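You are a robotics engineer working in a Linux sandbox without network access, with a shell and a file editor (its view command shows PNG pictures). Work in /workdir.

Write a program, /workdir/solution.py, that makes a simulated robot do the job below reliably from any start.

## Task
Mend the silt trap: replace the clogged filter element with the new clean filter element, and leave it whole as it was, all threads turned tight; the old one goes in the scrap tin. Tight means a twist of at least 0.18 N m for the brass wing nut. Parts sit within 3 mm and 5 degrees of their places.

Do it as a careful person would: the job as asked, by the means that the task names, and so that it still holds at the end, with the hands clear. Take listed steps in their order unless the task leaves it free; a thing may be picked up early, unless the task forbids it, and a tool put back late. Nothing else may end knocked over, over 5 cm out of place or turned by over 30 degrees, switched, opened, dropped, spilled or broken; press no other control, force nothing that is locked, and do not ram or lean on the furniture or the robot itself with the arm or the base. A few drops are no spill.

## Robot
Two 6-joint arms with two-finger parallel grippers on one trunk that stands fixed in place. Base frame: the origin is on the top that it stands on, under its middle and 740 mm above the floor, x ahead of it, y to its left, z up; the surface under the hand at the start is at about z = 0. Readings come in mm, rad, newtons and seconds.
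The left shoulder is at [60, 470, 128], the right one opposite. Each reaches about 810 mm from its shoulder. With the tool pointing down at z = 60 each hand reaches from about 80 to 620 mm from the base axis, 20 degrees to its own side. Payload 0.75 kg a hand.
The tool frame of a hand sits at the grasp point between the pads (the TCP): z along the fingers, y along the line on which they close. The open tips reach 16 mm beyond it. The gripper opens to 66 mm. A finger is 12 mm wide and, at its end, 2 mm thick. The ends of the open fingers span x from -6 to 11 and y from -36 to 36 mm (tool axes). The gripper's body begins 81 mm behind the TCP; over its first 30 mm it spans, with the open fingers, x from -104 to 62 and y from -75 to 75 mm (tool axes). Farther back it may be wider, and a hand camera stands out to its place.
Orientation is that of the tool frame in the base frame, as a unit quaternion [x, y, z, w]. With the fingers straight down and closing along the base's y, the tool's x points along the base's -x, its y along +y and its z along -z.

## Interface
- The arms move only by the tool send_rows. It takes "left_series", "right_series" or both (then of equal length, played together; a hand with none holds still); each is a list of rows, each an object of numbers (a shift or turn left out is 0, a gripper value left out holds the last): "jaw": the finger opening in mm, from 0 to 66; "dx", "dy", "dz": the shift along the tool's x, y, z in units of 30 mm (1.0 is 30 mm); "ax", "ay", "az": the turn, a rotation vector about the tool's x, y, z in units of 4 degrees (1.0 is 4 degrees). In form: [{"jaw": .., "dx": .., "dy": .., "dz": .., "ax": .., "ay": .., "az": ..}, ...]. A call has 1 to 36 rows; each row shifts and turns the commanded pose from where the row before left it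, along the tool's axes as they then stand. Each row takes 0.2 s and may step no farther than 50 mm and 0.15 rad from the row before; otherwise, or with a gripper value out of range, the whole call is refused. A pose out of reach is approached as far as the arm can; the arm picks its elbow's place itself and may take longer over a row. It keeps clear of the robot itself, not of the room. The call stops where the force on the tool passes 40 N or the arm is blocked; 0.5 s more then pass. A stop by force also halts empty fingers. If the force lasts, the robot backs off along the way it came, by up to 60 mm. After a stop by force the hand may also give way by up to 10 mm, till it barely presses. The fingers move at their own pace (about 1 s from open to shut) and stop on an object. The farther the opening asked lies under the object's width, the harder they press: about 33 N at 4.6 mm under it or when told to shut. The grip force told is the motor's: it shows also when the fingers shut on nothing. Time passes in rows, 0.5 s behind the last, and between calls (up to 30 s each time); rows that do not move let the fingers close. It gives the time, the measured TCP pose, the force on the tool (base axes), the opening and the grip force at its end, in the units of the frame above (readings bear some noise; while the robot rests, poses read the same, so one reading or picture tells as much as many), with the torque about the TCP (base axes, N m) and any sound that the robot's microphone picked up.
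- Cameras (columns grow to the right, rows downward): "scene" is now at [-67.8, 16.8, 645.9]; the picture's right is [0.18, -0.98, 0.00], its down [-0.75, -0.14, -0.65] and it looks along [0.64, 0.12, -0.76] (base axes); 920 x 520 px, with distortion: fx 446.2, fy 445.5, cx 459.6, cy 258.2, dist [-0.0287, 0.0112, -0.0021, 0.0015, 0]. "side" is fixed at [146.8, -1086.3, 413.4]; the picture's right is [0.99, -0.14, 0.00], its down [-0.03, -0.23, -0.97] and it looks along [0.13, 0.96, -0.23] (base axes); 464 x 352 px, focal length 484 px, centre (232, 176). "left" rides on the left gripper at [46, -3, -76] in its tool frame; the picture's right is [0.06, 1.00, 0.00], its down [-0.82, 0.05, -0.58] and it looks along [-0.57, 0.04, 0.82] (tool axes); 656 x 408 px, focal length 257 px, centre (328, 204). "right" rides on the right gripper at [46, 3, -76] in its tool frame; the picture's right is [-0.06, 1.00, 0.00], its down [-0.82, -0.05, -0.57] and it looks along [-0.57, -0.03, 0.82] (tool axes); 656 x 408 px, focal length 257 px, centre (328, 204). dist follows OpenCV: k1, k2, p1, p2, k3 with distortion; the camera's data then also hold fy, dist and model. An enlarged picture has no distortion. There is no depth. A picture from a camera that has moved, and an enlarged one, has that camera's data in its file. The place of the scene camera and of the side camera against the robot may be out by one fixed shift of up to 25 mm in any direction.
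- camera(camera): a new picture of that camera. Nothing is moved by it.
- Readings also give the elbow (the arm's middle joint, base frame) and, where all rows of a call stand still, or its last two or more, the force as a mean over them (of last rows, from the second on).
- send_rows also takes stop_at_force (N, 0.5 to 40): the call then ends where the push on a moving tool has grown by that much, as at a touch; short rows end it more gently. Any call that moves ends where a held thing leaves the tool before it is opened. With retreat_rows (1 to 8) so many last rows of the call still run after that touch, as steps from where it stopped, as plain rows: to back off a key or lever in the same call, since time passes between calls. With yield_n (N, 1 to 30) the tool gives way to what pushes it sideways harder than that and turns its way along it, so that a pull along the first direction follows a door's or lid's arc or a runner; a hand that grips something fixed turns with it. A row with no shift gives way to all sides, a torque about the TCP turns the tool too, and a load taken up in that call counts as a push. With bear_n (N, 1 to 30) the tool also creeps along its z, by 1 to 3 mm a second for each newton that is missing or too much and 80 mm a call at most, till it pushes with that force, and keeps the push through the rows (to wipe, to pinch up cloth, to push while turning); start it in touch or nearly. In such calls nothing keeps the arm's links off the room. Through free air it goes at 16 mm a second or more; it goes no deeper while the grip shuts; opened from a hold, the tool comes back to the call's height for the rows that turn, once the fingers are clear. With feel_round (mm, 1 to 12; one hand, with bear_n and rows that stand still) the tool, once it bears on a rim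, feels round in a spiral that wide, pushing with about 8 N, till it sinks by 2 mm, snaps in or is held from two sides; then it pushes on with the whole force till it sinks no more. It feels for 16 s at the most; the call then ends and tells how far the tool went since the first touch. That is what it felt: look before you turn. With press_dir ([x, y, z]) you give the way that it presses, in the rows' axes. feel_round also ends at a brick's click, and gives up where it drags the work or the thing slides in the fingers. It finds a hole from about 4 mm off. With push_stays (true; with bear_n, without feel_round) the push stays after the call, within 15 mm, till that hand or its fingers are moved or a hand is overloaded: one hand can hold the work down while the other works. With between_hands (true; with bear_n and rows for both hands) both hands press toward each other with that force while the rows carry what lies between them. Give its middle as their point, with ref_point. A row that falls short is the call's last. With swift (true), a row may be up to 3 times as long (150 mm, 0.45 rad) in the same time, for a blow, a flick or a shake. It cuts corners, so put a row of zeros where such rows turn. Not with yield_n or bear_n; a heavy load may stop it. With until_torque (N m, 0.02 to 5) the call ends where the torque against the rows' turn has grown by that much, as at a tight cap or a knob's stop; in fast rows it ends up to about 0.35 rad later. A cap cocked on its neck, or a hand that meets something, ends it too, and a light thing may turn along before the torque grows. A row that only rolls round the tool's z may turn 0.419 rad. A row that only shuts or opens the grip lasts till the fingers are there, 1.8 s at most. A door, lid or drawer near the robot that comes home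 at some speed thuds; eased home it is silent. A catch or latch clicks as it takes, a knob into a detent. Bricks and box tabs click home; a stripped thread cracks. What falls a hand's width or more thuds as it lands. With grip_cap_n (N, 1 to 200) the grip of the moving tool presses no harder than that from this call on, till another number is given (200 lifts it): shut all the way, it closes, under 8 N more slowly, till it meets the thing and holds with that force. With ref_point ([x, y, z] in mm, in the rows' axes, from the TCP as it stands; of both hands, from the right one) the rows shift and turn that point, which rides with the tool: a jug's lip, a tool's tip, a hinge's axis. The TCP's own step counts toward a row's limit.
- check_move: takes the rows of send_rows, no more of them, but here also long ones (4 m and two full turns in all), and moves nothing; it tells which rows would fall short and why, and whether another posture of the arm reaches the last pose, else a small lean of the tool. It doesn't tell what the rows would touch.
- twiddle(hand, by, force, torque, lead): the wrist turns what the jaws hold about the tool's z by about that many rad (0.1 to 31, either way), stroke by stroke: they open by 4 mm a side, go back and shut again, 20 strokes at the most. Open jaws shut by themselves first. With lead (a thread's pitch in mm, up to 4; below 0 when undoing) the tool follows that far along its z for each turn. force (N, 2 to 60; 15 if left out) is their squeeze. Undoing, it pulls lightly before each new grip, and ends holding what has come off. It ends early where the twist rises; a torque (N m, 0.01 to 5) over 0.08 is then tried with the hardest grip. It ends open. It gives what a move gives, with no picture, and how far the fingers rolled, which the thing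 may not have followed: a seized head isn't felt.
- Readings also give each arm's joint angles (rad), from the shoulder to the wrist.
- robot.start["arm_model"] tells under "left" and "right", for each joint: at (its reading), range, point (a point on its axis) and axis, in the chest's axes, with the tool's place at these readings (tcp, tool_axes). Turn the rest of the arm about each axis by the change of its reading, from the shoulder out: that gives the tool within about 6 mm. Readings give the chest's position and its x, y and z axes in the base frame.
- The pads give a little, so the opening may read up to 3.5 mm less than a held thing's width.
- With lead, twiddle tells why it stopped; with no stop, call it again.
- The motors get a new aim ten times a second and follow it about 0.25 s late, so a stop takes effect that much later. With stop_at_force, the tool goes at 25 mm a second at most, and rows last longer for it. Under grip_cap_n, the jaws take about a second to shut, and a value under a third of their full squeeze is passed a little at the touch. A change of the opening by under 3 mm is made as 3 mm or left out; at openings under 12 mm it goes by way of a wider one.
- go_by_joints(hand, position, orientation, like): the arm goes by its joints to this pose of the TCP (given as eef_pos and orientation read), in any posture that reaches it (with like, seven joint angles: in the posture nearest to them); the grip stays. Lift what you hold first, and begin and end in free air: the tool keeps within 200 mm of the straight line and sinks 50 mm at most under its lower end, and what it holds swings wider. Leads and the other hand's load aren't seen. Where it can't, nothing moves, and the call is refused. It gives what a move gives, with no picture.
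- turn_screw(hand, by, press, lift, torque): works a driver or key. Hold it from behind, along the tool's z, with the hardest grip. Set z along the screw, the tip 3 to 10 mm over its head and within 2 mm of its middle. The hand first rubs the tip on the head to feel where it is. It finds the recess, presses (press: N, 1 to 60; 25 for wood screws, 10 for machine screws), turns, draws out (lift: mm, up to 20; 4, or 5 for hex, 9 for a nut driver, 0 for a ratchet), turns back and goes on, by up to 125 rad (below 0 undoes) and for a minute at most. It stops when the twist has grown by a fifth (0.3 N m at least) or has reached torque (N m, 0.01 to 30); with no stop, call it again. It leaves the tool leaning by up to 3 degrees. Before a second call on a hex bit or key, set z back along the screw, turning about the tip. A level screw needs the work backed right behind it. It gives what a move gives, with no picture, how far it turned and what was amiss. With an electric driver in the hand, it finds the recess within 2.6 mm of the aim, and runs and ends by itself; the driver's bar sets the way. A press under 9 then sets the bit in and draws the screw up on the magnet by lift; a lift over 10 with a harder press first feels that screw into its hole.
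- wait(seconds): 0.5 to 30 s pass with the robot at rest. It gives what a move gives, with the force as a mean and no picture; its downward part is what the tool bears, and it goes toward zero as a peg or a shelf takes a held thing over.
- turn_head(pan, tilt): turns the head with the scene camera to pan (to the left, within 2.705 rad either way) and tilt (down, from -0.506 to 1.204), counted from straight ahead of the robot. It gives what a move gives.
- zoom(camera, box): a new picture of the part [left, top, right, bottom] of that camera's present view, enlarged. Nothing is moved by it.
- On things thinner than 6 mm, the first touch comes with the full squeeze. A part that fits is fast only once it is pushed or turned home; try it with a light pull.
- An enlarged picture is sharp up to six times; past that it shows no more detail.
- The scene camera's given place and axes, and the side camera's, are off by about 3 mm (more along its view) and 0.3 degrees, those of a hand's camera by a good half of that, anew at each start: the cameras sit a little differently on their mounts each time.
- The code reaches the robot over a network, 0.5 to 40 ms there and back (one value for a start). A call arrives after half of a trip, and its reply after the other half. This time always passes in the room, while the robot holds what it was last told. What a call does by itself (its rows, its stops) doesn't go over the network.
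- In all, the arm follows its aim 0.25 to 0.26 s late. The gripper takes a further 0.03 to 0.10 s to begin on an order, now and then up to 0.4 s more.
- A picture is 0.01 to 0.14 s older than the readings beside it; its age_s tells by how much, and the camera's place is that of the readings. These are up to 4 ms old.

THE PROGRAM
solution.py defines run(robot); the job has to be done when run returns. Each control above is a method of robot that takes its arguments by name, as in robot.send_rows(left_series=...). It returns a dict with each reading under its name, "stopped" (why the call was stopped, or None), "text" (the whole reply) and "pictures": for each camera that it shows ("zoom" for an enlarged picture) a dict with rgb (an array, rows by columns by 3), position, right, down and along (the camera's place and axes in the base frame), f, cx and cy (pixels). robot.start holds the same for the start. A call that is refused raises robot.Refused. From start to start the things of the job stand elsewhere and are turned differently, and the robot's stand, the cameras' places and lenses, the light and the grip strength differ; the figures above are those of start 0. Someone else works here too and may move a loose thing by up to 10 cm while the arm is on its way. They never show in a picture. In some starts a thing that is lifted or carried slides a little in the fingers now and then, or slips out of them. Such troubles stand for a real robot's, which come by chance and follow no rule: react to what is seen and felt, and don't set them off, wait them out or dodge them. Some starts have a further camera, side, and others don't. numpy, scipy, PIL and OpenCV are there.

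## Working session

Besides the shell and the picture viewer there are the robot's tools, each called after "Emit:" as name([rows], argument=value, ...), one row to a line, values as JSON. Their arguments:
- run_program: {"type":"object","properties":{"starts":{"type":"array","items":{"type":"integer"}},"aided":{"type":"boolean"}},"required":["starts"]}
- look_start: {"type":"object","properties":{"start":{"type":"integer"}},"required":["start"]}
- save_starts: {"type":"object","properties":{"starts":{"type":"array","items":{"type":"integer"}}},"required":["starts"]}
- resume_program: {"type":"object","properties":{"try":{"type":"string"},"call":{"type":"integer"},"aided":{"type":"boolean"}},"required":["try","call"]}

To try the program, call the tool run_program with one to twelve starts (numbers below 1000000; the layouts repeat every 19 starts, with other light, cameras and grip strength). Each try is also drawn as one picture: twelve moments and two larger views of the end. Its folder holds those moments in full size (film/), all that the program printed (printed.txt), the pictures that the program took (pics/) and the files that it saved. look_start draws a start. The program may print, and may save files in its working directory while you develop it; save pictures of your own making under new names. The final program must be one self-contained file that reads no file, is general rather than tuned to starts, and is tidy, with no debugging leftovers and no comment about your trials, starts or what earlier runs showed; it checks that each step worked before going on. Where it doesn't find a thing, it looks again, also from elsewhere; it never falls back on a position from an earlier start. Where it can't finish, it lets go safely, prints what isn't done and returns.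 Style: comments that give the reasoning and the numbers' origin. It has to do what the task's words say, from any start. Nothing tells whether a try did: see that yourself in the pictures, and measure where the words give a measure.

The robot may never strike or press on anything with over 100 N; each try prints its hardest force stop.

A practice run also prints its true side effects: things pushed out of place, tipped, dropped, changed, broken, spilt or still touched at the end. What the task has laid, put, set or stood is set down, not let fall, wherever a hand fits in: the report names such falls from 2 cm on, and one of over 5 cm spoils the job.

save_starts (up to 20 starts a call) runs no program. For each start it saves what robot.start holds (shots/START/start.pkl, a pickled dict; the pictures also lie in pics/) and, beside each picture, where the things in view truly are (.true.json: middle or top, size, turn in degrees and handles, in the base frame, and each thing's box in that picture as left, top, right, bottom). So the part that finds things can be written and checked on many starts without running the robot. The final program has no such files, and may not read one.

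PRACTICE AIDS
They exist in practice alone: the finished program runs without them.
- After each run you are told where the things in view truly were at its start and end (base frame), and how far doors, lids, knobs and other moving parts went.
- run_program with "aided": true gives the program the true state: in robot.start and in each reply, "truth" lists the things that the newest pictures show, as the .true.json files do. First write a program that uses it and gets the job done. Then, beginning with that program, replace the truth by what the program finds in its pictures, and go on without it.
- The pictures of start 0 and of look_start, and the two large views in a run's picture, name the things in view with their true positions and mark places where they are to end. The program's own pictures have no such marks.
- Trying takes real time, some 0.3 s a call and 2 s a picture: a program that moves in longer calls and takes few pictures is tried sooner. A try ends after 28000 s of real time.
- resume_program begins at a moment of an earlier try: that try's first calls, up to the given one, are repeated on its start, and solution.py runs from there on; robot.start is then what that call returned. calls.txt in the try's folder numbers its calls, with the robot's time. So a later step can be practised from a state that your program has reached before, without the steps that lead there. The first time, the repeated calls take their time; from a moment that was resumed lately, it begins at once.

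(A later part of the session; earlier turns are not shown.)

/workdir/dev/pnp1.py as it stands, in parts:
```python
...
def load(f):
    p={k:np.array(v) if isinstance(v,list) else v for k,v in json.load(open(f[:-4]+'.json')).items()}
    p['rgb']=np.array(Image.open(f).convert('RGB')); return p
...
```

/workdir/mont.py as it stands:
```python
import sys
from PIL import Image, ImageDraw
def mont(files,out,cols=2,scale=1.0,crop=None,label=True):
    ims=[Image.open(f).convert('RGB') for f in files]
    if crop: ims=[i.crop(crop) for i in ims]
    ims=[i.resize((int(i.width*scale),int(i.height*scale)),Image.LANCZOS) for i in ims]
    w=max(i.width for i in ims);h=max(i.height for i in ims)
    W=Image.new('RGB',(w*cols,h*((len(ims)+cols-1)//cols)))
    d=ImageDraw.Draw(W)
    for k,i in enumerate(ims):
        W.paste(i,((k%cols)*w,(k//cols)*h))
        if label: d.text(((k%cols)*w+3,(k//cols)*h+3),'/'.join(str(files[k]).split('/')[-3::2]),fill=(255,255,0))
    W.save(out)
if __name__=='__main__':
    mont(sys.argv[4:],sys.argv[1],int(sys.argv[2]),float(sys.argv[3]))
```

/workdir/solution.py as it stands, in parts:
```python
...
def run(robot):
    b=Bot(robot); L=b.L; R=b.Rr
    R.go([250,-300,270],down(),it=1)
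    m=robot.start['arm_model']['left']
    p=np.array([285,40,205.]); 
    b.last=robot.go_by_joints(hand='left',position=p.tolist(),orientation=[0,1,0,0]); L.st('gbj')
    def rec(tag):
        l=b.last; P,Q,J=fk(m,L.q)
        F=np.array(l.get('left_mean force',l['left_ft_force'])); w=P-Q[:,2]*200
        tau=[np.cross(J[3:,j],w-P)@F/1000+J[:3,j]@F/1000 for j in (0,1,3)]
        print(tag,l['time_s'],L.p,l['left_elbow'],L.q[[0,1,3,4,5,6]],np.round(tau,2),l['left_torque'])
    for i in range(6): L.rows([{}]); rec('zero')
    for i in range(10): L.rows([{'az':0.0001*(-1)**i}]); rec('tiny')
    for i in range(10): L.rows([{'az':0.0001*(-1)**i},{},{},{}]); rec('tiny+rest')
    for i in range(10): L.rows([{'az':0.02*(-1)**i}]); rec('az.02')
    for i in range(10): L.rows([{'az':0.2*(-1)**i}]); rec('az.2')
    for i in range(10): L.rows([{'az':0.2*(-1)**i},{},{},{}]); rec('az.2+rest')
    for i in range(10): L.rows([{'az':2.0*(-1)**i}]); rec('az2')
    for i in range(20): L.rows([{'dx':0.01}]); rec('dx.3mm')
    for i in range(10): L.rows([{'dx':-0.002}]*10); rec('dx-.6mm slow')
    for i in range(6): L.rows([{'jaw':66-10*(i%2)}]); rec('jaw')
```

```bash
cd /workdir; cat runs/006_start0/printed.txt | cut -c1-150
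```

```text
gbj t 3.9 [283.7  43.7 198.9] [ 1.15  0.57 -0.11] F [-7.  13.  -5.7] T [0.32, 0.23, -0.01] w 65.9 0.1 q [1.087 0.463 0.    1.014 0.    1.688 1.084] No
zero 4.6 [284.4  42.8 198.1] [147.0, 303.0, 369.0] [1.087 0.466 1.009 0.    1.688 1.086] [-0.14 -1.85  1.11] [0.26, 0.19, -0.03]
zero 5.3 [284.5  42.6 198.2] [147.0, 303.0, 369.0] [1.087 0.466 1.009 0.    1.688 1.086] [-0.23 -2.02  0.91] [0.28, 0.27, 0.01]
zero 6.0 [284.5  42.4 198.3] [147.0, 303.0, 369.0] [1.087 0.468 1.007 0.    1.686 1.086] [-0.15 -1.8   0.93] [0.27, 0.22, -0.03]
zero 6.8 [284.5  42.3 198.3] [147.0, 303.0, 369.0] [1.087 0.468 1.007 0.    1.686 1.086] [-0.2  -1.86  0.75] [0.23, 0.21, -0.01]
zero 7.5 [284.8  42.2 198.3] [147.0, 303.0, 369.0] [ 1.087  0.468  1.007 -0.002  1.686  1.086] [-0.19 -1.88  0.64] [0.26, 0.2, -0.06]
zero 8.2 [284.8  42.1 198.3] [147.0, 303.0, 369.0] [ 1.087  0.468  1.005 -0.002  1.686  1.086] [-0.25 -1.63  0.63] [0.19, 0.18, 0.02]
tiny 8.9 [284.8  42.  198.3] [147.0, 303.0, 369.0] [ 1.087  0.468  1.005 -0.002  1.686  1.086] [-0.41 -1.51  0.64] [0.22, 0.16, -0.03]
tiny 9.6 [284.9  41.9 198.4] [147.0, 303.0, 369.0] [ 1.087  0.468  1.005 -0.002  1.686  1.086] [-0.21 -1.68  0.48] [0.2, 0.19, -0.04]
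tiny 10.3 [284.9  41.8 198.4] [148.1, 303.0, 369.2] [ 1.089  0.468  1.005 -0.002  1.686  1.086] [-0.15 -1.56  0.46] [0.15, 0.17, -0.02]
tiny 11.0 [284.9  41.7 198.4] [148.1, 303.0, 369.2] [ 1.089  0.468  1.005 -0.002  1.686  1.086] [-0.07 -1.63  0.35] [0.16, 0.2, -0.01]
tiny 11.7 [285.   41.6 198.4] [148.1, 303.0, 369.2] [ 1.089  0.469  1.004 -0.002  1.686  1.086] [-0.23 -1.59  0.31] [0.15, 0.15, 0.01]
tiny 12.4 [285.   41.5 198.4] [148.1, 303.0, 369.2] [ 1.089  0.469  1.004 -0.002  1.686  1.086] [-0.05 -1.49  0.33] [0.22, 0.14, -0.06]
tiny 13.2 [285.   41.4 198.4] [148.1, 303.0, 369.2] [ 1.089  0.469  1.004 -0.002  1.686  1.086] [-0.03 -1.33  0.34] [0.16, 0.16, -0.03]
tiny 13.9 [285.   41.3 198.3] [148.1, 303.0, 369.2] [ 1.089  0.469  1.004 -0.002  1.686  1.086] [-0.09 -1.5   0.15] [0.17, 0.15, -0.06]
tiny 14.6 [285.   41.2 198.3] [148.1, 303.0, 369.2] [ 1.089  0.469  1.004 -0.002  1.684  1.086] [-0.11 -1.33  0.24] [0.14, 0.16, -0.04]
tiny 15.3 [285.1  41.2 198.3] [148.1, 303.0, 369.2] [ 1.089  0.469  1.004 -0.002  1.684  1.086] [-0.13 -1.28  0.18] [0.13, 0.12, 0.0]
tiny+rest 16.6 [284.9  40.8 198.3] [148.1, 303.0, 369.2] [ 1.089  0.469  1.002 -0.002  1.684  1.086] [-0.13 -1.3   0.13] [0.14, 0.16, -0.02]
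tiny+rest 17.9 [284.9  40.7 198.3] [148.0, 302.1, 368.0] [ 1.089  0.469  1.002 -0.002  1.684  1.086] [-0.18 -1.34  0.1 ] [0.13, 0.14, -0.04]
tiny+rest 19.2 [284.9  40.6 198.2] [148.0, 302.1, 368.0] [ 1.089  0.471  1.002 -0.002  1.684  1.086] [-0.03 -1.24  0.05] [0.11, 0.13, -0.05]
tiny+rest 20.5 [285.   40.5 198.1] [148.0, 302.1, 368.0] [ 1.089  0.471  1.002 -0.002  1.684  1.086] [-0.17 -1.16  0.04] [0.09, 0.11, 0.0]
tiny+rest 21.9 [285.   40.5 198.1] [148.0, 302.1, 368.0] [ 1.089  0.471  1.002 -0.002  1.684  1.086] [-0.04 -1.14  0.04] [0.12, 0.09, -0.01]
tiny+rest 23.2 [285.   40.4 198. ] [148.0, 302.1, 368.0] [ 1.089  0.471  1.002 -0.002  1.684  1.086] [ 0.06 -1.12 -0.  ] [0.08, 0.07, -0.01]
tiny+rest 24.5 [285.   40.3 197.9] [148.0, 302.1, 368.0] [ 1.089  0.471  1.002 -0.002  1.684  1.086] [-0.04 -1.11 -0.03] [0.08, 0.07, 0.01]
tiny+rest 25.8 [285.   40.3 197.8] [148.0, 302.1, 368.0] [ 1.089  0.471  1.002 -0.002  1.684  1.086] [-0.12 -1.06 -0.03] [0.07, 0.08, -0.01]
tiny+rest 27.1 [285.1  40.4 197.7] [148.0, 302.1, 368.0] [ 1.089  0.473  1.002 -0.002  1.684  1.086] [-0.09 -1.   -0.03] [0.09, 0.04, -0.05]
tiny+rest 28.4 [285.1  40.4 197.6] [148.0, 302.1, 368.0] [ 1.089  0.473  1.    -0.002  1.684  1.086] [-0.03 -0.95 -0.03] [0.1, 0.09, -0.01]
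az.02 29.1 [285.1  40.3 197.6] [148.0, 302.1, 368.0] [ 1.089  0.473  1.    -0.002  1.684  1.086] [-0.19 -1.35 -0.2 ] [0.06, 0.07, -0.06]
az.02 29.8 [285.1  40.3 197.5] [148.0, 302.1, 368.0] [ 1.089  0.473  1.    -0.002  1.684  1.086] [-0.01 -0.72 -0.03] [0.02, 0.04, 0.03]
az.02 30.5 [285.1  40.3 197.5] [148.0, 302.1, 368.0] [ 1.089  0.473  1.    -0.002  1.684  1.086] [ 0.01 -1.18 -0.2 ] [0.04, 0.07, 0.02]
az.02 31.2 [285.1  40.3 197.4] [148.0, 302.1, 368.0] [ 1.089  0.473  1.    -0.002  1.682  1.086] [ 0.27 -0.94 -1.33] [0.25, 0.16, -0.01]
az.02 32.0 [285.1  40.3 197.2] [148.0, 302.1, 368.0] [ 1.089  0.473  1.002 -0.002  1.682  1.086] [ 0.2  -0.55 -0.35] [0.06, 0.08, -0.04]
az.02 32.7 [284.9  40.2 197. ] [148.0, 302.1, 368.0] [ 1.089  0.473  1.002 -0.002  1.682  1.086] [ 0.24 -0.38 -0.21] [0.08, 0.04, -0.04]
az.02 33.4 [284.9  40.2 197. ] [148.0, 302.1, 368.0] [ 1.089  0.473  1.002 -0.002  1.682  1.086] [ 0.11 -0.33 -0.23] [0.07, 0.05, -0.02]
az.02 34.1 [284.9  40.2 196.9] [148.0, 302.1, 368.0] [ 1.089  0.473  1.002 -0.002  1.682  1.086] [-0.13 -0.55 -0.35] [0.04, 0.06, -0.04]
az.02 34.8 [284.9  40.2 196.8] [148.0, 302.1, 368.0] [ 1.089  0.473  1.002 -0.002  1.682  1.086] [-0.   -0.35 -0.19] [0.05, 0.03, -0.02]
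az.02 35.5 [284.8  40.2 196.7] [148.0, 302.1, 368.0] [ 1.089  0.473  1.002 -0.002  1.682  1.086] [-0.12 -0.81 -0.41] [0.03, 0.07, -0.02]
az.2 36.2 [284.5  40.1 196.8] [148.0, 302.1, 368.0] [1.089 0.473 1.002 0.002 1.684 1.079] [ 0.34 -0.8   1.  ] [-0.3, -0.22, 0.05]
az.2 37.0 [284.6  40.2 196.8] [148.0, 302.1, 368.0] [1.089 0.473 1.002 0.    1.684 1.084] [-0.26 -1.17  0.88] [-0.17, -0.01, -0.05]
az.2 37.7 [284.9  40.2 196.9] [148.0, 302.1, 368.0] [1.089 0.475 1.    0.    1.684 1.079] [0.39 0.11 0.18] [0.11, 0.1, 0.03]
az.2 38.4 [284.4  39.9 196.8] [148.0, 302.1, 368.0] [1.089 0.475 1.    0.002 1.684 1.082] [ 0.44 -0.6   0.3 ] [-0.12, -0.09, -0.02]
az.2 39.1 [284.6  40.  196.8] [148.0, 302.1, 368.0] [1.089 0.475 1.    0.002 1.684 1.077] [ 0.36 -1.21  0.41] [-0.17, 0.01, 0.01]
az.2 39.8 [284.8  40.1 196.8] [148.0, 302.1, 368.0] [1.089 0.475 1.    0.    1.684 1.082] [-0.4  -0.72 -0.67] [0.1, 0.14, -0.06]
az.2 40.5 [284.9  40.2 196.8] [148.0, 302.1, 368.0] [1.089 0.475 1.    0.    1.684 1.08 ] [-0.11 -0.39  1.8 ] [-0.35, -0.09, 0.05]
az.2 41.2 [284.3  40.  197.3] [148.0, 302.1, 368.0] [1.089 0.475 0.998 0.002 1.686 1.084] [-0.1  -0.17  1.08] [-0.23, -0.21, 0.0]
az.2 42.0 [284.5  40.1 197.3] [148.0, 302.1, 368.0] [1.089 0.475 0.998 0.002 1.686 1.08 ] [-0.03 -0.29  0.34] [-0.12, -0.03, 0.05]
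az.2 42.7 [284.7  40.2 197.2] [148.0, 302.1, 368.0] [1.089 0.475 0.998 0.    1.686 1.084] [-0.26 -0.81 -0.21] [0.03, 0.14, -0.03]
az.2+rest 44.0 [284.8  40.3 197.1] [148.0, 302.1, 368.0] [1.089 0.475 0.998 0.    1.686 1.08 ] [-0.05 -0.46 -0.55] [0.09, 0.15, 0.03]
az.2+rest 45.3 [284.4  40.  197. ] [148.0, 302.1, 368.0] [1.089 0.475 0.998 0.002 1.686 1.084] [ 0.14 -0.69  0.2 ] [-0.12, -0.13, -0.02]
az.2+rest 46.6 [284.5  40.1 196.8] [148.0, 300.9, 368.2] [1.089 0.475 0.998 0.002 1.686 1.08 ] [-0.13 -0.53 -0.58] [0.12, 0.15, 0.03]
az.2+rest 47.9 [284.6  40.2 196.7] [148.0, 300.9, 368.2] [1.089 0.475 1.    0.    1.686 1.087] [-0.05 -0.74 -0.69] [0.09, 0.14, -0.04]
az.2+rest 49.2 [284.8  40.3 196.6] [148.0, 300.9, 368.2] [1.089 0.475 1.    0.    1.686 1.084] [-0.15 -0.31  0.31] [-0.11, 0.0, 0.01]
az.2+rest 50.5 [284.9  40.4 196.5] [148.0, 301.2, 367.0] [ 1.089  0.475  1.    -0.002  1.686  1.084] [-0.21 -0.55 -0.53] [0.1, 0.13, -0.02]
az.2+rest 51.9 [284.3  40.3 196.5] [148.0, 301.2, 367.0] [1.089 0.476 1.    0.002 1.688 1.077] [ 0.33 -0.46  0.98] [-0.25, -0.16, 0.03]
az.2+rest 53.2 [284.6  40.3 196.6] [148.0, 301.2, 367.0] [1.089 0.476 0.998 0.    1.688 1.082] [-0.   -1.05  0.98] [-0.13, 0.02, -0.04]
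az.2+rest 54.5 [284.8  40.3 196.7] [148.0, 301.2, 367.0] [1.089 0.476 0.998 0.    1.688 1.075] [ 0.17 -0.48  0.75] [-0.22, -0.01, 0.04]
az.2+rest 55.8 [285.   40.2 196.9] [148.0, 301.2, 367.0] [ 1.089  0.476  0.997 -0.002  1.688  1.084] [-0.28 -0.74  1.48] [-0.34, -0.1, -0.05]
az2 56.5 [284.9  40.1 196.9] [148.0, 301.2, 367.0] [1.089 0.476 0.997 0.    1.689 0.955] [-0.32 -0.71 -0.62] [0.1, 0.1, 0.02]
az2 57.2 [284.9  40.2 196.8] [148.0, 301.2, 367.0] [ 1.089  0.476  0.997 -0.002  1.689  1.08 ] [-0.05 -0.76 -0.67] [0.1, 0.11, -0.03]
az2 57.9 [284.8  40.1 196.8] [148.0, 301.2, 367.0] [1.089 0.476 0.997 0.    1.689 0.958] [ 0.21 -0.53 -0.52] [0.1, 0.12, 0.04]
az2 58.6 [284.9  40.2 196.7] [148.0, 301.2, 367.0] [ 1.089  0.476  0.997 -0.002  1.688  1.084] [-0.32 -0.58  0.89] [-0.07, 0.01, -0.04]
az2 59.4 [284.8  40.4 198.1] [148.0, 301.2, 367.0] [1.089 0.476 0.993 0.    1.693 0.958] [-0.14 -1.72  0.7 ] [-0.13, 0.04, -0.03]
az2 60.1 [284.8  40.3 198. ] [148.0, 301.2, 367.0] [1.089 0.476 0.993 0.    1.693 1.08 ] [-0.06 -0.4  -1.28] [0.28, 0.22, -0.01]
az2 60.8 [284.5  40.2 198. ] [148.0, 301.2, 367.0] [1.089 0.476 0.993 0.002 1.693 0.956] [0.2  0.06 0.69] [-0.12, -0.1, 0.05]
az2 61.5 [284.8  40.3 197.9] [148.0, 301.2, 367.0] [1.089 0.476 0.993 0.    1.693 1.082] [-0.01 -0.77 -0.99] [0.27, 0.18, -0.02]
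az2 62.2 [284.6  40.2 198.5] [148.0, 301.2, 367.0] [1.089 0.476 0.991 0.002 1.695 0.953] [ 0.8  -1.49  1.47] [-0.31, -0.22, 0.07]
az2 62.9 [284.7  40.2 198.5] [148.0, 301.2, 367.0] [1.089 0.478 0.99  0.002 1.695 1.079] [-0.04 -1.47  0.05] [0.07, 0.07, -0.05]
dx.3mm 63.6 [284.7  40.1 198.5] [148.0, 301.2, 367.0] [1.089 0.478 0.99  0.002 1.695 1.08 ] [ 0.18 -0.71  0.45] [0.05, 0.11, -0.06]
dx.3mm 64.4 [284.7  40.1 198.4] [148.0, 301.2, 367.0] [1.089 0.478 0.99  0.002 1.695 1.082] [-0.05 -0.95 -1.42] [0.29, 0.24, 0.0]
dx.3mm 65.1 [284.7  40.1 198.2] [148.0, 301.2, 367.0] [1.089 0.478 0.99  0.002 1.695 1.082] [-0.01 -0.52 -1.15] [0.31, 0.18, -0.04]
dx.3mm 65.8 [284.7  40.2 198.1] [148.0, 301.2, 367.0] [1.089 0.478 0.991 0.002 1.695 1.082] [-0.39 -0.78 -1.25] [0.27, 0.2, -0.05]
dx.3mm 66.5 [284.7  40.2 197.9] [148.0, 301.2, 367.0] [1.089 0.478 0.991 0.002 1.693 1.082] [-0.31 -0.88 -1.1 ] [0.24, 0.23, -0.06]
dx.3mm 67.2 [284.6  40.2 197.8] [148.0, 301.2, 367.0] [1.089 0.478 0.991 0.002 1.693 1.084] [-0.1  -0.78 -1.35] [0.24, 0.18, -0.03]
dx.3mm 67.9 [284.6  40.2 197.6] [148.0, 301.2, 367.0] [1.089 0.478 0.991 0.    1.693 1.084] [-0.07 -0.62 -1.24] [0.2, 0.17, -0.05]
dx.3mm 68.7 [283.9  39.8 197.2] [148.0, 301.2, 367.0] [1.091 0.478 0.993 0.    1.693 1.086] [-0.3  -0.79 -0.67] [0.16, 0.15, -0.08]
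dx.3mm 69.4 [283.9  39.6 196.1] [148.0, 301.2, 367.0] [1.091 0.478 0.997 0.    1.689 1.086] [-0.08 -0.3  -1.48] [0.29, 0.19, -0.01]
dx.3mm 70.1 [283.8  39.6 195.9] [148.0, 301.2, 367.0] [1.091 0.478 0.998 0.    1.689 1.086] [-0.32 -0.31 -1.39] [0.28, 0.17, -0.04]
dx.3mm 70.8 [283.5  39.5 195.7] [148.0, 301.2, 367.0] [1.093 0.478 0.998 0.    1.688 1.087] [-0.18  0.01 -1.28] [0.22, 0.15, 0.0]
dx.3mm 71.5 [283.2  39.5 195.5] [148.0, 301.2, 367.0] [1.093 0.478 0.998 0.    1.688 1.087] [-0.09 -0.29 -1.04] [0.22, 0.1, -0.03]
dx.3mm 72.2 [283.2  39.5 195.4] [148.0, 301.2, 367.0] [1.093 0.478 0.998 0.    1.688 1.087] [-0.   -0.35 -0.97] [0.21, 0.12, -0.04]
dx.3mm 72.9 [282.7  39.4 195. ] [148.0, 300.1, 367.1] [1.093 0.478 1.    0.    1.688 1.087] [-0.39 -0.42 -1.6 ] [0.28, 0.19, -0.01]
dx.3mm 73.6 [282.3  39.2 194.7] [148.0, 300.1, 367.1] [1.094 0.478 1.    0.    1.688 1.089] [-0.21 -0.21 -1.28] [0.18, 0.15, -0.08]
dx.3mm 74.3 [281.7  39.7 193.3] [148.0, 300.1, 367.1] [1.094 0.478 1.005 0.    1.686 1.089] [-0.43  0.8  -1.14] [0.3, 0.19, -0.04]
dx.3mm 75.1 [281.5  39.8 192.9] [147.0, 299.9, 367.1] [1.094 0.478 1.007 0.    1.686 1.089] [-0.2  -0.43 -1.7 ] [0.27, 0.24, -0.03]
dx.3mm 75.8 [281.4  39.9 192.8] [147.0, 299.9, 367.1] [1.094 0.478 1.009 0.    1.686 1.089] [-0.1   0.61 -1.2 ] [0.28, 0.2, -0.03]
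dx.3mm 76.5 [280.8  39.6 192.8] [147.0, 299.9, 367.1] [1.096 0.478 1.009 0.    1.686 1.091] [-0.37  0.43 -1.32] [0.27, 0.2, -0.01]
dx.3mm 77.2 [280.6  39.6 192.7] [147.0, 299.9, 367.1] [1.096 0.478 1.009 0.    1.686 1.091] [-0.71  0.45 -1.07] [0.25, 0.22, -0.03]
dx-.6mm slow 79.7 [280.4  39.6 192.5] [147.0, 299.9, 367.1] [1.098 0.478 1.011 0.    1.684 1.091] [ 0.25  0.47 -0.56] [0.2, 0.14, -0.05]
dx-.6mm slow 82.2 [280.5  39.6 192.6] [147.0, 299.9, 367.1] [1.098 0.476 1.011 0.    1.684 1.091] [ 0.2   0.25 -0.08] [0.13, 0.11, 0.01]
dx-.6mm slow 84.8 [280.7  39.6 192.8] [147.0, 299.9, 367.1] [1.096 0.476 1.009 0.    1.684 1.091] [0.04 0.56 0.38] [0.05, 0.09, 0.02]
dx-.6mm slow 87.3 [281.2  39.7 193.1] [147.0, 299.9, 367.1] [1.096 0.476 1.009 0.    1.684 1.091] [0.48 0.14 0.69] [-0.06, -0.04, -0.03]
dx-.6mm slow 89.8 [282.4  39.4 194.2] [146.9, 301.0, 367.1] [1.094 0.476 1.004 0.    1.684 1.089] [0.71 0.18 1.39] [-0.24, -0.07, 0.03]
dx-.6mm slow 92.3 [283.6  39.8 194.8] [148.0, 300.9, 367.1] [1.091 0.478 1.002 0.    1.686 1.087] [ 0.4  -0.02  1.74] [-0.35, -0.11, 0.04]
dx-.6mm slow 94.8 [284.   39.5 195.9] [148.0, 300.9, 367.1] [1.091 0.478 0.998 0.    1.686 1.087] [ 0.28 -0.33  1.69] [-0.27, -0.12, 0.04]
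dx-.6mm slow 97.3 [285.4  39.3 197.4] [148.9, 301.0, 366.9] [1.089 0.478 0.991 0.    1.689 1.084] [ 0.68 -0.65  0.61] [-0.16, -0.04, 0.03]
dx-.6mm slow 99.8 [285.9  39.8 197.6] [148.9, 301.0, 366.9] [1.087 0.478 0.99  0.    1.689 1.084] [ 0.46 -1.26  0.46] [-0.14, -0.06, 0.06]
dx-.6mm slow 102.3 [286.9  39.4 197.9] [148.9, 301.0, 366.9] [1.086 0.48  0.988 0.    1.689 1.082] [ 0.36 -1.1   1.52] [-0.33, -0.18, 0.06]
jaw 103.0 [287.   39.4 198. ] [148.9, 301.0, 366.9] [1.086 0.48  0.986 0.    1.689 1.082] [ 0.37 -1.36  1.4 ] [-0.29, -0.14, 0.03]
jaw 104.0 [287.8  39.8 198. ] [150.1, 301.1, 367.2] [1.082 0.48  0.986 0.003 1.689 1.08 ] [ 0.35 -1.2  -0.03] [0.2, 0.02, 0.06]
jaw 104.9 [288.2  39.6 197.3] [150.1, 301.1, 367.2] [1.082 0.48  0.988 0.002 1.686 1.08 ] [ 0.2  -0.93 -0.9 ] [0.05, 0.13, 0.01]
jaw 105.8 [288.5  40.5 197.4] [150.1, 301.1, 367.2] [ 1.082  0.48   0.988 -0.002  1.691  1.08 ] [ 0.06 -0.82  1.13] [-0.35, -0.09, 0.01]
jaw 106.7 [288.   40.1 197.4] [150.0, 301.0, 366.0] [1.082 0.482 0.988 0.002 1.691 1.08 ] [-0.04 -1.03  1.  ] [-0.08, -0.14, -0.03]
jaw 107.6 [288.2  40.2 197.4] [150.0, 301.0, 366.0] [1.082 0.482 0.986 0.002 1.691 1.08 ] [-0.06 -1.12  0.31] [0.13, 0.11, 0.03]
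```

```bash
cd /workdir; cat > dev/lib1.py <<'E'
import numpy as np, cv2, json, pickle
from scipy.spatial.transform import Rotation as Rot
from scipy.optimize import least_squares
np.set_printoptions(suppress=True,precision=2,linewidth=200)
def rot(v): return Rot.from_rotvec(v).as_matrix()
def rotvec(R): return Rot.from_matrix(R).as_rotvec()
def pose(R=np.eye(3),p=(0,0,0)):
    T=np.eye(4); T[:3,:3]=R; T[:3,3]=p; return T
def inv(T): return pose(T[:3,:3].T,-T[:3,:3].T@T[:3,3])
def down(yaw=0.0): return rot([0,0,yaw])@np.diag([-1.,1,-1])
def apply(T,P): return np.asarray(P,float)@T[:3,:3].T+T[:3,3]
JO=[0,1,3,4,5,6]
KP=np.array([170.,110,200,85,85,40])
class Arm:
    def __init__(s,bot,name):
        s.bot=bot; s.n=name; m=bot.start['arm_model'][name]; chest=np.array([0,0,128.])
        s.at=np.array(m['at'])[JO]; s.rng=np.array(m['range'])[JO]
        s.pt=np.array(m['point'],float)[JO]+chest; ax=np.array(m['axis'],float)[JO]; s.ax=ax/np.linalg.norm(ax,axis=1)[:,None]
        s.T0=pose(Rot.from_matrix(np.array(m['tool_axes']).T).as_matrix(),np.array(m['tcp'])+chest)
        s.bias=np.zeros(6); s.anchor()
    def fk(s,q,full=False):
        T=np.eye(4); A=np.zeros((6,3)); O=np.zeros((6,3))
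        for j in range(6):
            A[j]=T[:3,:3]@s.ax[j]; O[j]=apply(T,s.pt[j])
            R=cv2.Rodrigues(s.ax[j]*(q[j]-s.at[j]))[0]; T=T@pose(R,s.pt[j]-R@s.pt[j])
        T=T@s.T0
        if not full: return T
        return T,np.c_[np.cross(A,T[:3,3]-O),A].T,O
    def ik(s,G,q):
        q=np.array(q,float); W=np.array([1,1,1,200,200,200.])
        for i in range(40):
            T,J,_=s.fk(q,True); e=np.r_[G[:3,3]-T[:3,3],rotvec(G[:3,:3]@T[:3,:3].T)]*W
            if np.abs(e).max()<0.01: return q
            J=J*W[:,None]; dq=np.linalg.solve(J.T@J+25*np.eye(6),J.T@e)
            q+=dq*min(1,.3/np.abs(dq).max()); q[2]=max(q[2],.3)
        raise ValueError('out of reach')
    def rd(s,k): return s.bot.last[s.n+'_'+k]
    @property
    def q(s):
        q=np.array(s.rd('joint angles'))[JO]; T,J,_=s.fk(q,True); J=J[:3]/0.15
        return q+np.linalg.solve(J.T@J+np.eye(6)/0.0006**2,J.T@(np.array(s.rd('eef_pos'))-T[:3,3])/0.15)
    @property
    def T(s): return s.fk(s.q)
    def band(s,q):
        T,J,O=s.fk(q,True); out=np.cross(J[3:,1],[0,0,1.])
        r=(.75*O[4]+.25*T[:3,3]-O[1])@out; re=(.75*O[4]+.25*T[:3,3]-O[2])@out/297
        return np.array([0,5.5-.058*r,-7*re,0,0,0])/1000+s.bias, np.array([2.3,1.8+.037*r,2+5*abs(re),3,4.3,1.5])/1000
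    def tau(s):
        T,J,O=s.fk(s.q,True); F=np.array(s.bot.last.get(s.n+'_mean force',s.rd('ft_force'))); M=np.array(s.rd('torque'))
        t=J[3:].T@M
        t[:3]+=np.cross(J[3:,:3].T,O[4]-O[:3])@F/1000
        return -t
    def anchor(s):
        s.bias[:]=0; s.qc=s.q+s.band(s.q)[0]+s.tau()/KP
    def send(s,cmds,jaw=None,**kw):
        rows=[]; qs=[]; q0=s.qc; A=s.fk(q0)
        for q in cmds:
            D=inv(A)@s.fk(q); rv=rotvec(D[:3,:3])
            roll=np.abs(q-q0)[:5].max()<1e-9
            n=int(max(np.linalg.norm(D[:3,3])/45,np.linalg.norm(rv)/(.41 if roll else .14)))+1
            for i in range(n):
                qi=q0+(q-q0)*(i+1)/n; B=s.fk(qi); D=inv(A)@B; A=B
                v=np.r_[D[:3,3]/30,np.degrees(rotvec(D[:3,:3]))/4]
                if roll: v[:5]=0
                row={k:float(x) for k,x in zip(('dx','dy','dz','ax','ay','az'),v) if abs(x)>1e-7}
                if jaw is not None: row['jaw']=float(jaw)
                rows.append(row); qs.append(qi)
            q0=q
        for i in range(0,len(rows),36):
            r=s.bot.r.send_rows(**{s.n+'_series':rows[i:i+36]},**kw); s.bot.last=r
            if r['stopped']:
                print('STOP',r['stopped']); s.anchor(); return False
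        s.qc=qs[-1].copy(); return True
    def follow(s,path,hold=1,centre=True,learn=True,**kw):
        at=s.q; start=at.copy(); side=np.zeros(6); cmds=[]; run=np.zeros(6)
        for q in path:
            e=q-at; mv=np.abs(e)>0.0007
            new=np.where(mv,np.sign(e),side); run=np.where(new==side,run,0)+np.where(mv,np.abs(e),0)
            mid,half=s.band(q)
            if not cmds and np.abs(e).max()>.01: cmds.append(at+mid+new*half)
            side=new; at=np.where(mv,q,at); cmds.append(at+mid+side*half)
        cmds+=[cmds[-1]]*hold
        if centre: cmds.append(at+mid)
        ok=s.send(cmds,**kw)
        if ok and learn:
            e=np.clip(at-s.q,-.008,.008); s.bias+=np.where(side!=0,.3*e,0)
        return ok
    def line(s,G,step=20.,q1=None):
        q0=s.q; A=s.fk(q0); q1=s.ik(G,q0) if q1 is None else q1
        n=int(max(np.linalg.norm(G[:3,3]-A[:3,3])/step,np.abs(q1-q0).max()/.1))+1; path=[]
        for i in range(1,n+1):
            q=q0+(q1-q0)*i/n; T=s.fk(q); T[:3,3]=A[:3,3]+(G[:3,3]-A[:3,3])*i/n; path.append(s.ik(T,q))
        return path
    def err(s,G):
        T=s.T; return G[:3,3]-T[:3,3], rotvec(G[:3,:3]@T[:3,:3].T)
    def trim(s,G,tol=.5,ztol=.8,atol=.008,n=8,**kw):
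        for i in range(n):
            e,a=s.err(G)
            if np.hypot(*e[:2])<tol and abs(e[2])<ztol and np.abs(a).max()<atol: return i
            q=s.q; T,J,_=s.fk(q,True); W=np.array([1/tol,1/tol,1/ztol,1/atol,1/atol,1/atol]); J=J*W[:,None]; r=np.r_[e,a]*W
            best=None
            for use in ([3,4,5],[2,3,4,5],[0,3,4,5],[0,2,3,4,5],[1,2,3,4,5],[0,1,2,3,4,5]):
                dq=np.zeros(6); dq[use]=np.linalg.lstsq(J[:,use],r,rcond=None)[0]
                c=np.sum((r-J@dq)**2)+np.sum((J[:,use]*.0015)**2)*.5
                if best is None or c<best[0]: best=(c,dq)
            s.follow([q+best[1]],**kw)
        return n
    def go(s,G,step=20.,**kw):
        s.follow(s.line(G,step)); return s.trim(G,**kw)
    def jaw(s,w,rest=0,**kw):
        s.bot.last=s.bot.r.send_rows(**{s.n+'_series':[{'jaw':float(w)}]+[{}]*rest},**kw)
    def st(s,tag=''):
        l=s.bot.last; T=s.T
        print(tag,'t',l['time_s'],T[:3,3].round(1),np.degrees(rotvec(T[:3,:3]@down().T)).round(1),'F',s.rd('ft_force'),'tau',s.tau(),'Tz',s.rd('torque')[2],'w',s.rd('grip_width'),s.rd('grasp_force'),l['stopped'] or '',l.get('sound','') )
class Bot:
    def __init__(s,r):
        s.r=r; s.start=s.last=r.start
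        if 'arm_model' not in s.start: s.start=dict(s.start,arm_model=MODEL)
        s.L=Arm(s,'left'); s.Rr=Arm(s,'right'); s.n=0
    def snap(s,cam,tag='',box=None):
        r=s.r.camera(camera=cam) if box is None else s.r.zoom(camera=cam,box=[float(b) for b in box])
        p=r['pictures'][cam if box is None else 'zoom']; s.n+=1; s.truth=r.get('truth')
        pickle.dump(dict(tag=tag,cam=cam,pic=p,read={k:v for k,v in s.last.items() if k not in('pictures',)},truth=r.get('truth')),open('snap%03d.pkl'%s.n,'wb'))
        return p
    def zoom_at(s,cam,P,half,tag='',p=None):
        p=p or s.r.camera(camera=cam)['pictures'][cam]
        u,v=px(P,p); H,W=p['rgb'].shape[:2]; a=half*p['f']/((np.array(P)-p['position'])@p['along']); b=min(a*W/H,W/2); a=min(a,H/2)
        u=np.clip(u,b,W-b); v=np.clip(v,a,H-a)
        return s.snap(cam,tag,[u-b,v-a,u+b,v+a])
def px(P,p):
    d=np.array(P)-p['position']; z=d@p['along']
    return np.stack([p['cx']+p['f']*(d@p['right'])/z, p['cy']+p['f']*(d@p['down'])/z],-1)
def bolts_pnp(p,C):
    P=np.array([[a*42,b*72,17.5] for a in(-1,1) for b in(-1,1)],float)+[C[0],C[1],0]
    g=cv2.GaussianBlur(p['rgb'][...,2].astype(np.float32),(0,0),1); uv=[]
    for u,v in px(P,p):
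        u,v=int(u),int(v)
        for r in (32,20,20):
            y0=max(0,v-r);x0=max(0,u-r)
            w=g[y0:v+r+1,x0:u+r+1]
            if r==32:
                d=(cv2.GaussianBlur(g,(0,0),5)-cv2.GaussianBlur(g,(0,0),12))[y0:v+r+1,x0:u+r+1]
                k=np.unravel_index(d.argmax(),d.shape); u,v=k[1]+x0,k[0]+y0; continue
            lo=np.median(w); hi=np.percentile(w,95)
            m=np.clip((w-(lo+.25*(hi-lo)))/(.3*(hi-lo)),0,1)
            n,l,st,c=cv2.connectedComponentsWithStats((m>0).astype(np.uint8))
            k=1+np.argmin(np.hypot(c[1:,0]+x0-u,c[1:,1]+y0-v)-np.sqrt(st[1:,4])); m=m*(l==k)
            yy,xx=np.mgrid[:w.shape[0],:w.shape[1]]
            uu=(m*xx).sum()/m.sum()+x0; vv=(m*yy).sum()/m.sum()+y0; u,v=int(uu),int(vv)
        uv.append((uu+.5,vv+.5))
    def cam(x):
        R=rot(x[3:]); return dict(p,position=p['position']+x[:3],right=R@p['right'],down=R@p['down'],along=R@p['along'])
    r=least_squares(lambda x:(px(P,cam(x))-uv).ravel(),np.zeros(6))
    R=rot(r.x[3:]); E=pose(R,p['position']+r.x[:3]-R@p['position'])
    return E,np.abs(r.fun).max()
E
python3 - <<'E'
import pickle
d=pickle.load(open('/workdir/shots/0/start.pkl','rb'))
open('/workdir/dev/lib1.py','a').write('MODEL='+repr(d['arm_model'])+'\n')
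E
cat > dev/e5.py <<'E'
def run(robot):
    b=Bot(robot); L=b.L; R=b.Rr; C=np.array([285,30,0.])
    # helper looks at the nut from the right side
    Rh=rot([1.0,0,0])@down(np.pi/2)
    R.go(pose(down(),[260,-200,260]),tol=3,ztol=3)
    R.go(pose(Rh,[285,-95,190]),tol=3,ztol=3); R.st('helper')
    print(L.go(pose(down(),C+[0,0,205]))); L.st('hover')
    E=np.eye(4)
    for i in range(3):
        p=b.snap('left','cal',[164,0,492,204]); E,res=bolts_pnp(p,C)
        print('E',apply(E,L.T[:3,3])-L.T[:3,3],np.degrees(rotvec(E[:3,:3])),res)
        print(L.go(inv(E)@pose(down(),C+[0,0,200]))); L.st('hover')
    print('E=',E.tolist())
    b.snap('right','side')
    b.zoom_at('right',C+[0,0,135],30)
    for z in (180,165,155):
        print(L.go(inv(E)@pose(down(),C+[0,0,z]),step=5)); L.st('down'); print(L.bias*1000)
    b.snap('left'); b.snap('left','z',[228,90,428,215]); b.zoom_at('right',C+[0,0,145],35); b.zoom_at('scene',C+[0,0,145],45)
E
cat dev/lib1.py dev/e5.py > solution.py
```

```text
(no output)
```

Emit:
run_program(starts=[0], aided=true)

```text
start 0: the program ran to its end; ended at 45 s after 41 calls; force stops 0; side effects: none; picture: runs/007_start0/film.png
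truly, at the start (base frame, mm): clean filter element middle [197.0, 343.0, 38.0], turned -175.0 degrees; silt trap bowl middle [285.0, 30.0, 90.0], turned -90.0 degrees; brass wing nut middle [285.0, 30.0, 141.0], turned -90.0 degrees; scrap tin top [320.0, -160.0, 13.0], turned -90.0 degrees; silt trap head middle [285.0, 30.0, 80.0], turned -90.0 degrees; scrap tin middle [320.0, -160.0, 24.0], turned -90.0 degrees; silt trap board middle [340.0, 50.0, 5.0], turned -90.0 degrees; silt trap leaflet middle [680.0, 80.0, 133.0], turned -85.0 degrees
truly, at the end (base frame, mm): clean filter element middle [197.0, 343.0, 38.0], turned -175.0 degrees; silt trap bowl middle [285.0, 30.0, 90.0], turned -90.0 degrees; brass wing nut middle [285.0, 30.0, 141.0], turned -90.0 degrees; scrap tin top [320.0, -160.0, 13.0], turned -90.0 degrees; silt trap head middle [285.0, 30.0, 80.0], turned -90.0 degrees; silt trap board middle [340.0, 50.0, 5.0], turned -90.0 degrees; scrap tin middle [320.0, -160.0, 24.0], turned -90.0 degrees; silt trap leaflet middle [680.0, 80.0, 133.0], turned -85.0 degrees
helper t 10.8 [286.4 -95.  189.8] [ 44.3 -45.   81.8] F [3.1, 1.9, -0.4] tau [ 0.22 -0.72  0.38 -0.05 -0.01 -0.03] Tz -0.01 w 65.9 0.0  
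8
hover t 22.9 [285.   29.2 205.7] [ 0.2 -0.3  0.1] F [5.5, -10.5, 6.2] tau [ 0.05 -0.55  0.98  0.07 -0.33  0.02] Tz -0.02 w 65.9 0.1  
E [-0.5   1.26 -4.42] [ 0.51 -0.32 -3.75] 0.22406692295018615
8
hover t 33.3 [285.1  29.4 202.3] [-0.   0.1  3.7] F [1.9, -3.5, 0.7] tau [ 0.08 -0.69  0.1  -0.02  0.05 -0.03] Tz 0.03 w 65.9 0.0  
E [ 0.1   1.26 -4.37] [ 0.49 -0.26 -3.76] 0.23838282229101537
0
hover t 34.5 [284.6  29.  204. ] [-0.5  0.3  3.7] F [-3.3, 5.5, -5.5] tau [-0.17 -0.63 -1.05 -0.03  0.32 -0.04] Tz 0.04 w 65.9 0.1  
E [ 0.12  1.31 -4.47] [ 0.53 -0.27 -3.77] 0.17493045186137124
1
hover t 36.7 [284.6  28.5 205.1] [-0.6  0.4  3.8] F [-3.8, 5.3, -4.5] tau [-0.45 -0.11 -0.73 -0.08  0.33 -0.02] Tz 0.02 w 65.9 0.1  
E= [[0.9978256734712841, 0.06572384454126197, -0.004929667361445059, -0.16363910655297786], [-0.06576665885337811, 0.9977935896823642, -0.009093897516772378, 21.95391905847673], [0.004321104585849737, 0.009398332165773026, 0.9999464982726127, -5.960202917526203], [0.0, 0.0, 0.0, 1.0]]
2
down t 41.1 [285.1  28.7 184.5] [-0.4  0.3  3.8] F [-0.7, -0.4, -1.0] tau [-0.41 -0.29 -0.09  0.04  0.21  0.01] Tz -0.01 w 65.9 0.0  
[-1.48 -2.25 -3.31  1.51  2.79  3.13]
0
down t 43.0 [284.9  28.  169.2] [-0.5  0.4  3.8] F [6.6, -10.1, 4.3] tau [ 0.63 -1.11  0.88  0.04 -0.35 -0.01] Tz 0.01 w 65.9 0.1  
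[-1.35 -3.2  -1.99  1.51  1.85  3.13]
0
down t 44.5 [284.8  28.8 159. ] [-0.5  0.3  3.8] F [4.5, -8.6, 2.7] tau [ 0.04 -1.24  0.52  0.08 -0.34 -0.01] Tz 0.01 w 65.9 0.0  
[-1.35 -3.15 -2.57  1.44  1.9   3.13]
```

```bash
cd /workdir; ls runs/007_start0/pics/*.png; python3 mont.py pics/a.png 3 1 $(ls runs/007_start0/pics/*.png | tail -n +8)
```

```text
runs/007_start0/pics/000_left.png
runs/007_start0/pics/000_right.png
runs/007_start0/pics/000_scene.png
runs/007_start0/pics/000_side.png
runs/007_start0/pics/016_zoom.png
runs/007_start0/pics/028_zoom.png
runs/007_start0/pics/030_zoom.png
runs/007_start0/pics/033_right.png
runs/007_start0/pics/034_right.png
runs/007_start0/pics/035_zoom.png
runs/007_start0/pics/043_left.png
runs/007_start0/pics/044_zoom.png
runs/007_start0/pics/045_right.png
runs/007_start0/pics/046_zoom.png
runs/007_start0/pics/047_scene.png
runs/007_start0/pics/048_zoom.png
```

View /workdir/pics/a.png

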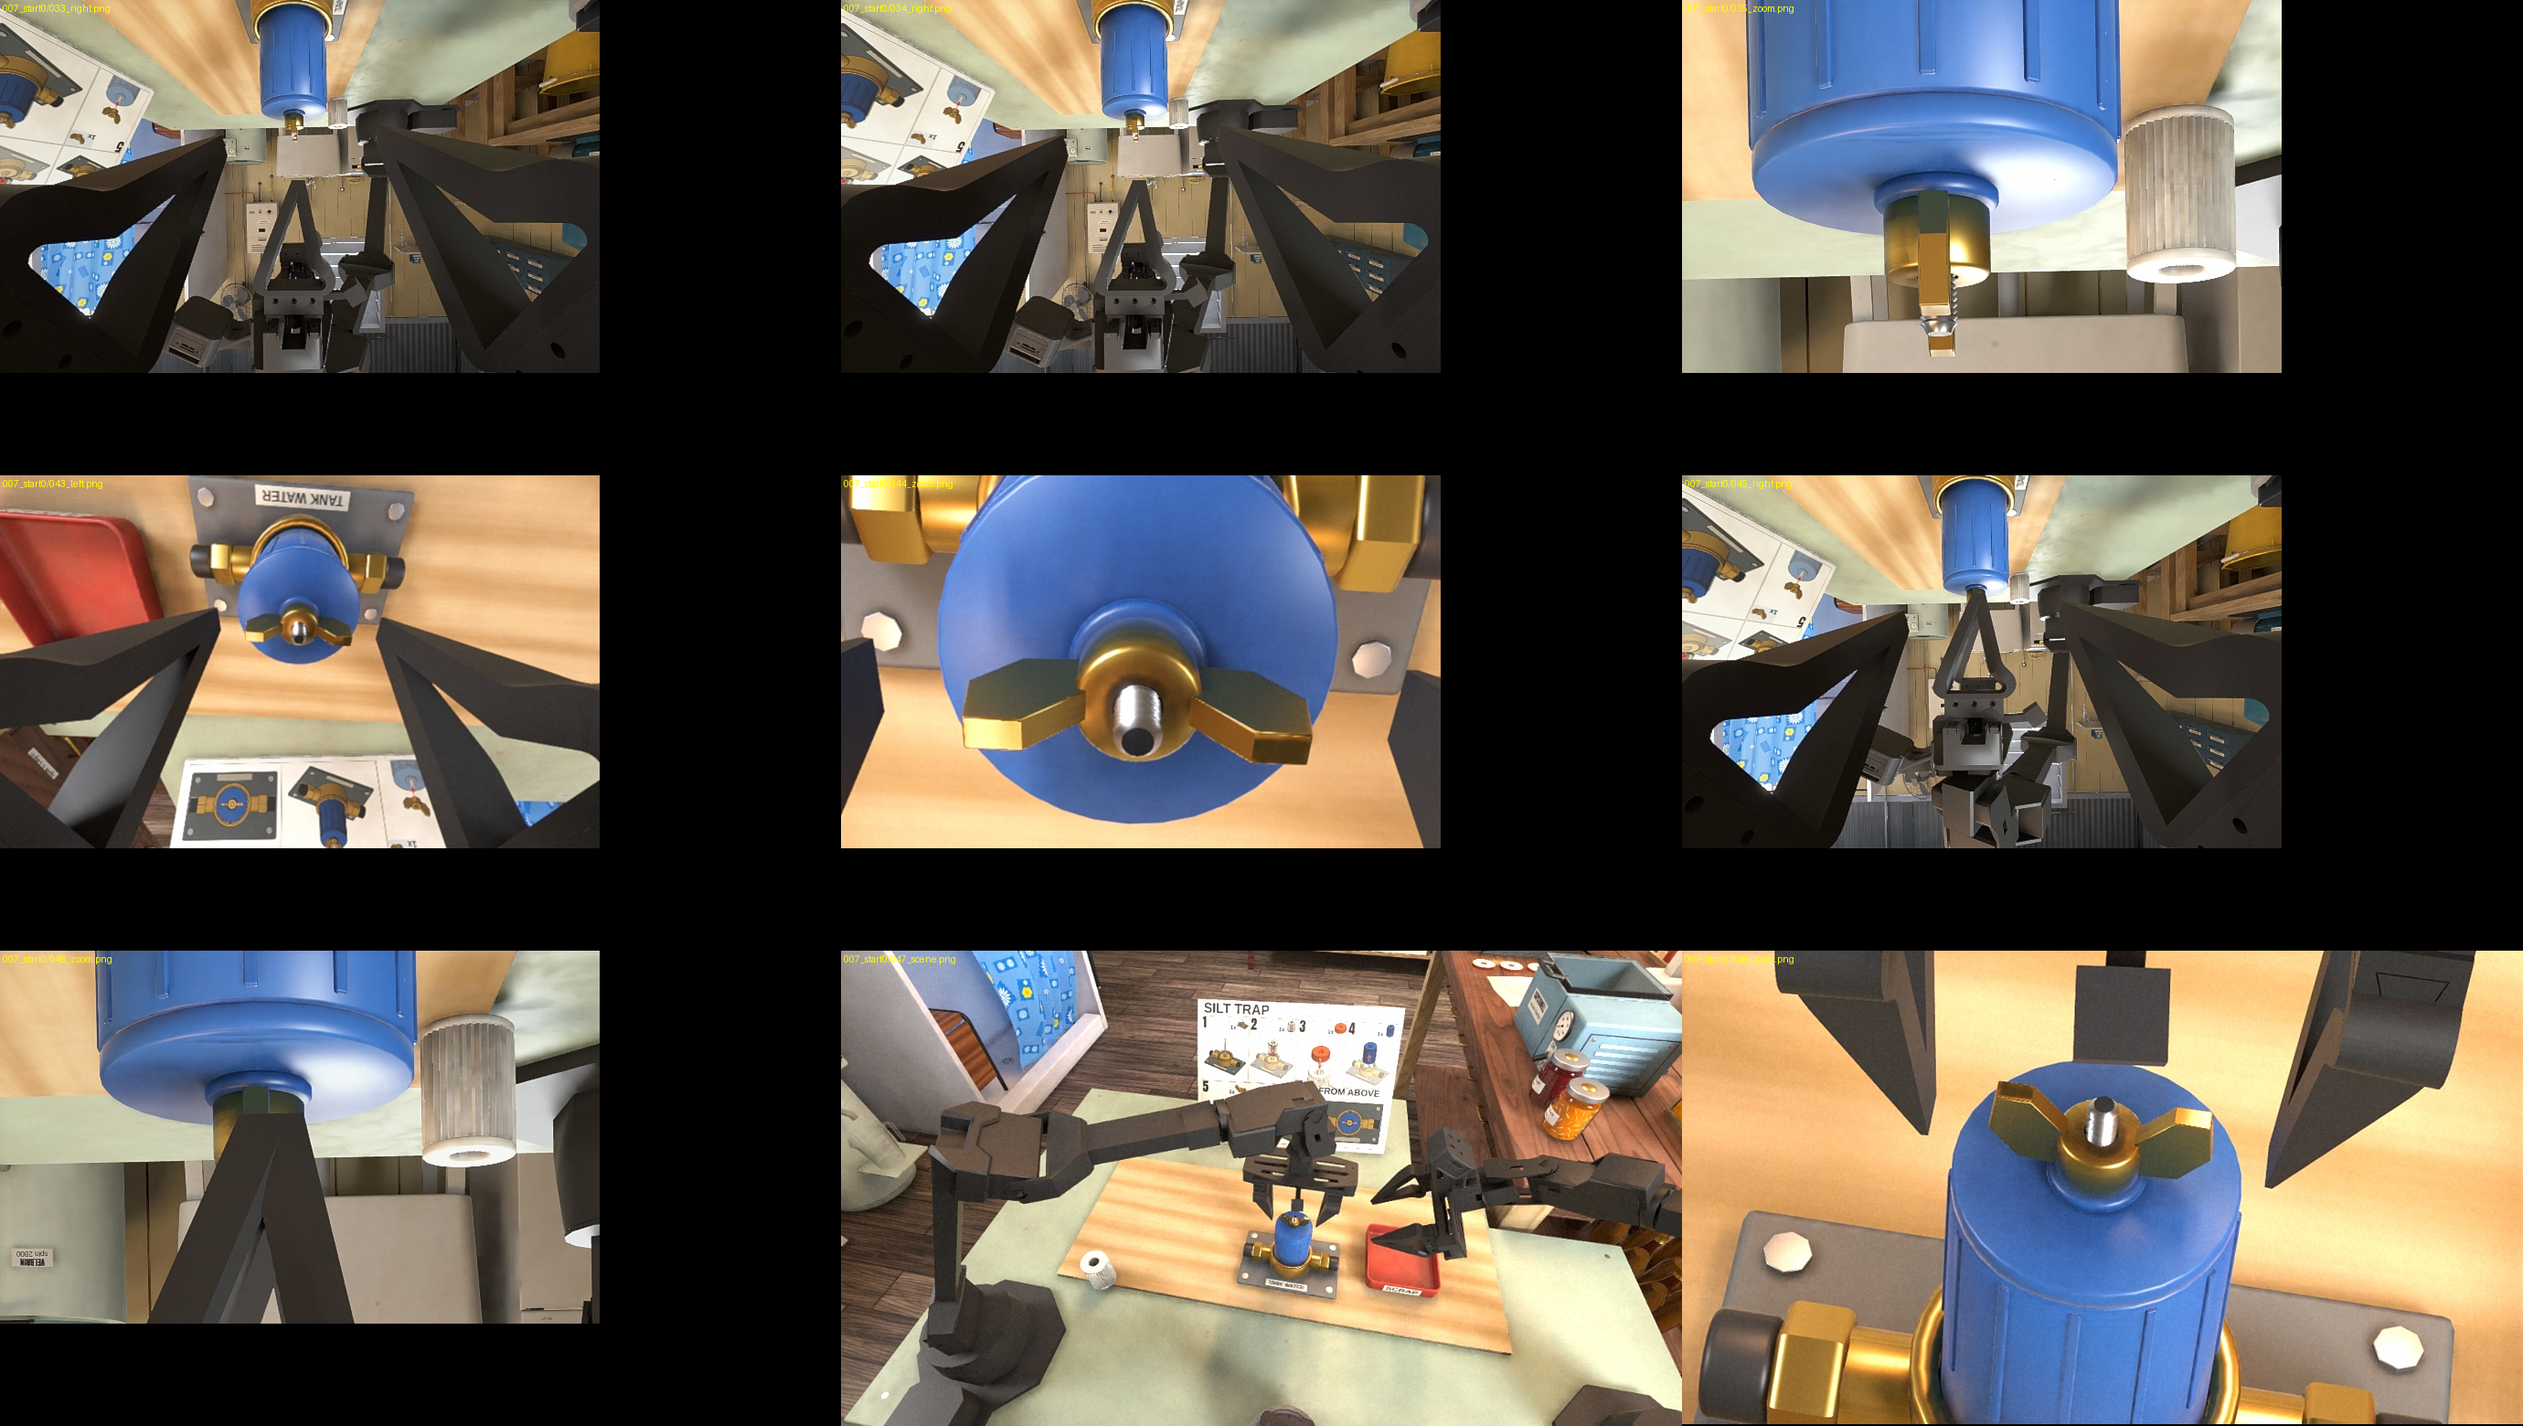

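```bash
cd /workdir; cat > dev/e6.py <<'E'
E=np.array([[0.9978256734712841, 0.06572384454126197, -0.004929667361445059, -0.16363910655297786], [-0.06576665885337811, 0.9977935896823642, -0.009093897516772378, 21.95391905847673], [0.004321104585849737, 0.009398332165773026, 0.9999464982726127, -5.960202917526203], [0.0, 0.0, 0.0, 1.0]])
def tr(b,name):
    for t in b.last.get('truth') or []:
        if name in t['name']: return t['centre'],t['yaw'],t['tilt']
def roll(A,a,n=1,**kw):
    cm=[]
    for i in range(n):
        q=A.qc.copy(); q[5]+=a*(i+1)/n; cm.append(q)
    return A.send(cm,**kw)
def run(robot):
    b=Bot(robot); L=b.L; R=b.Rr; C=np.array([285,30,0.])
    z=151
    print(L.go(inv(E)@pose(down(),C+[0,0,z]),step=5)); L.st('down')
    for k in range(8):
        roll(L,-np.pi); L.st('back')
        L.jaw(0,grip_cap_n=25); L.st('shut')
        if k==0:
            for i in range(6): roll(L,.05); L.st('   r'); print('      q6',L.q[5],L.qc[5])
            roll(L,np.pi-.3)
        else: roll(L,np.pi)
        L.st('turned')
        L.jaw(56); L.st('open'); print(tr(b,'nut'), b.last['text'][-300:] if k==0 else '')
        if k%4==3: b.snap('left','z',[228,90,428,215])
        z+=.5
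        print(L.trim(inv(E)@pose(down(),C+[0,0,z]),ztol=1.2))
E
cat dev/lib1.py dev/e6.py > solution.py; tail -3 runs/007_start0/calls.txt
```

```text
39 44.6 s zoom
40 44.6 s camera
41 44.6 s zoom
```

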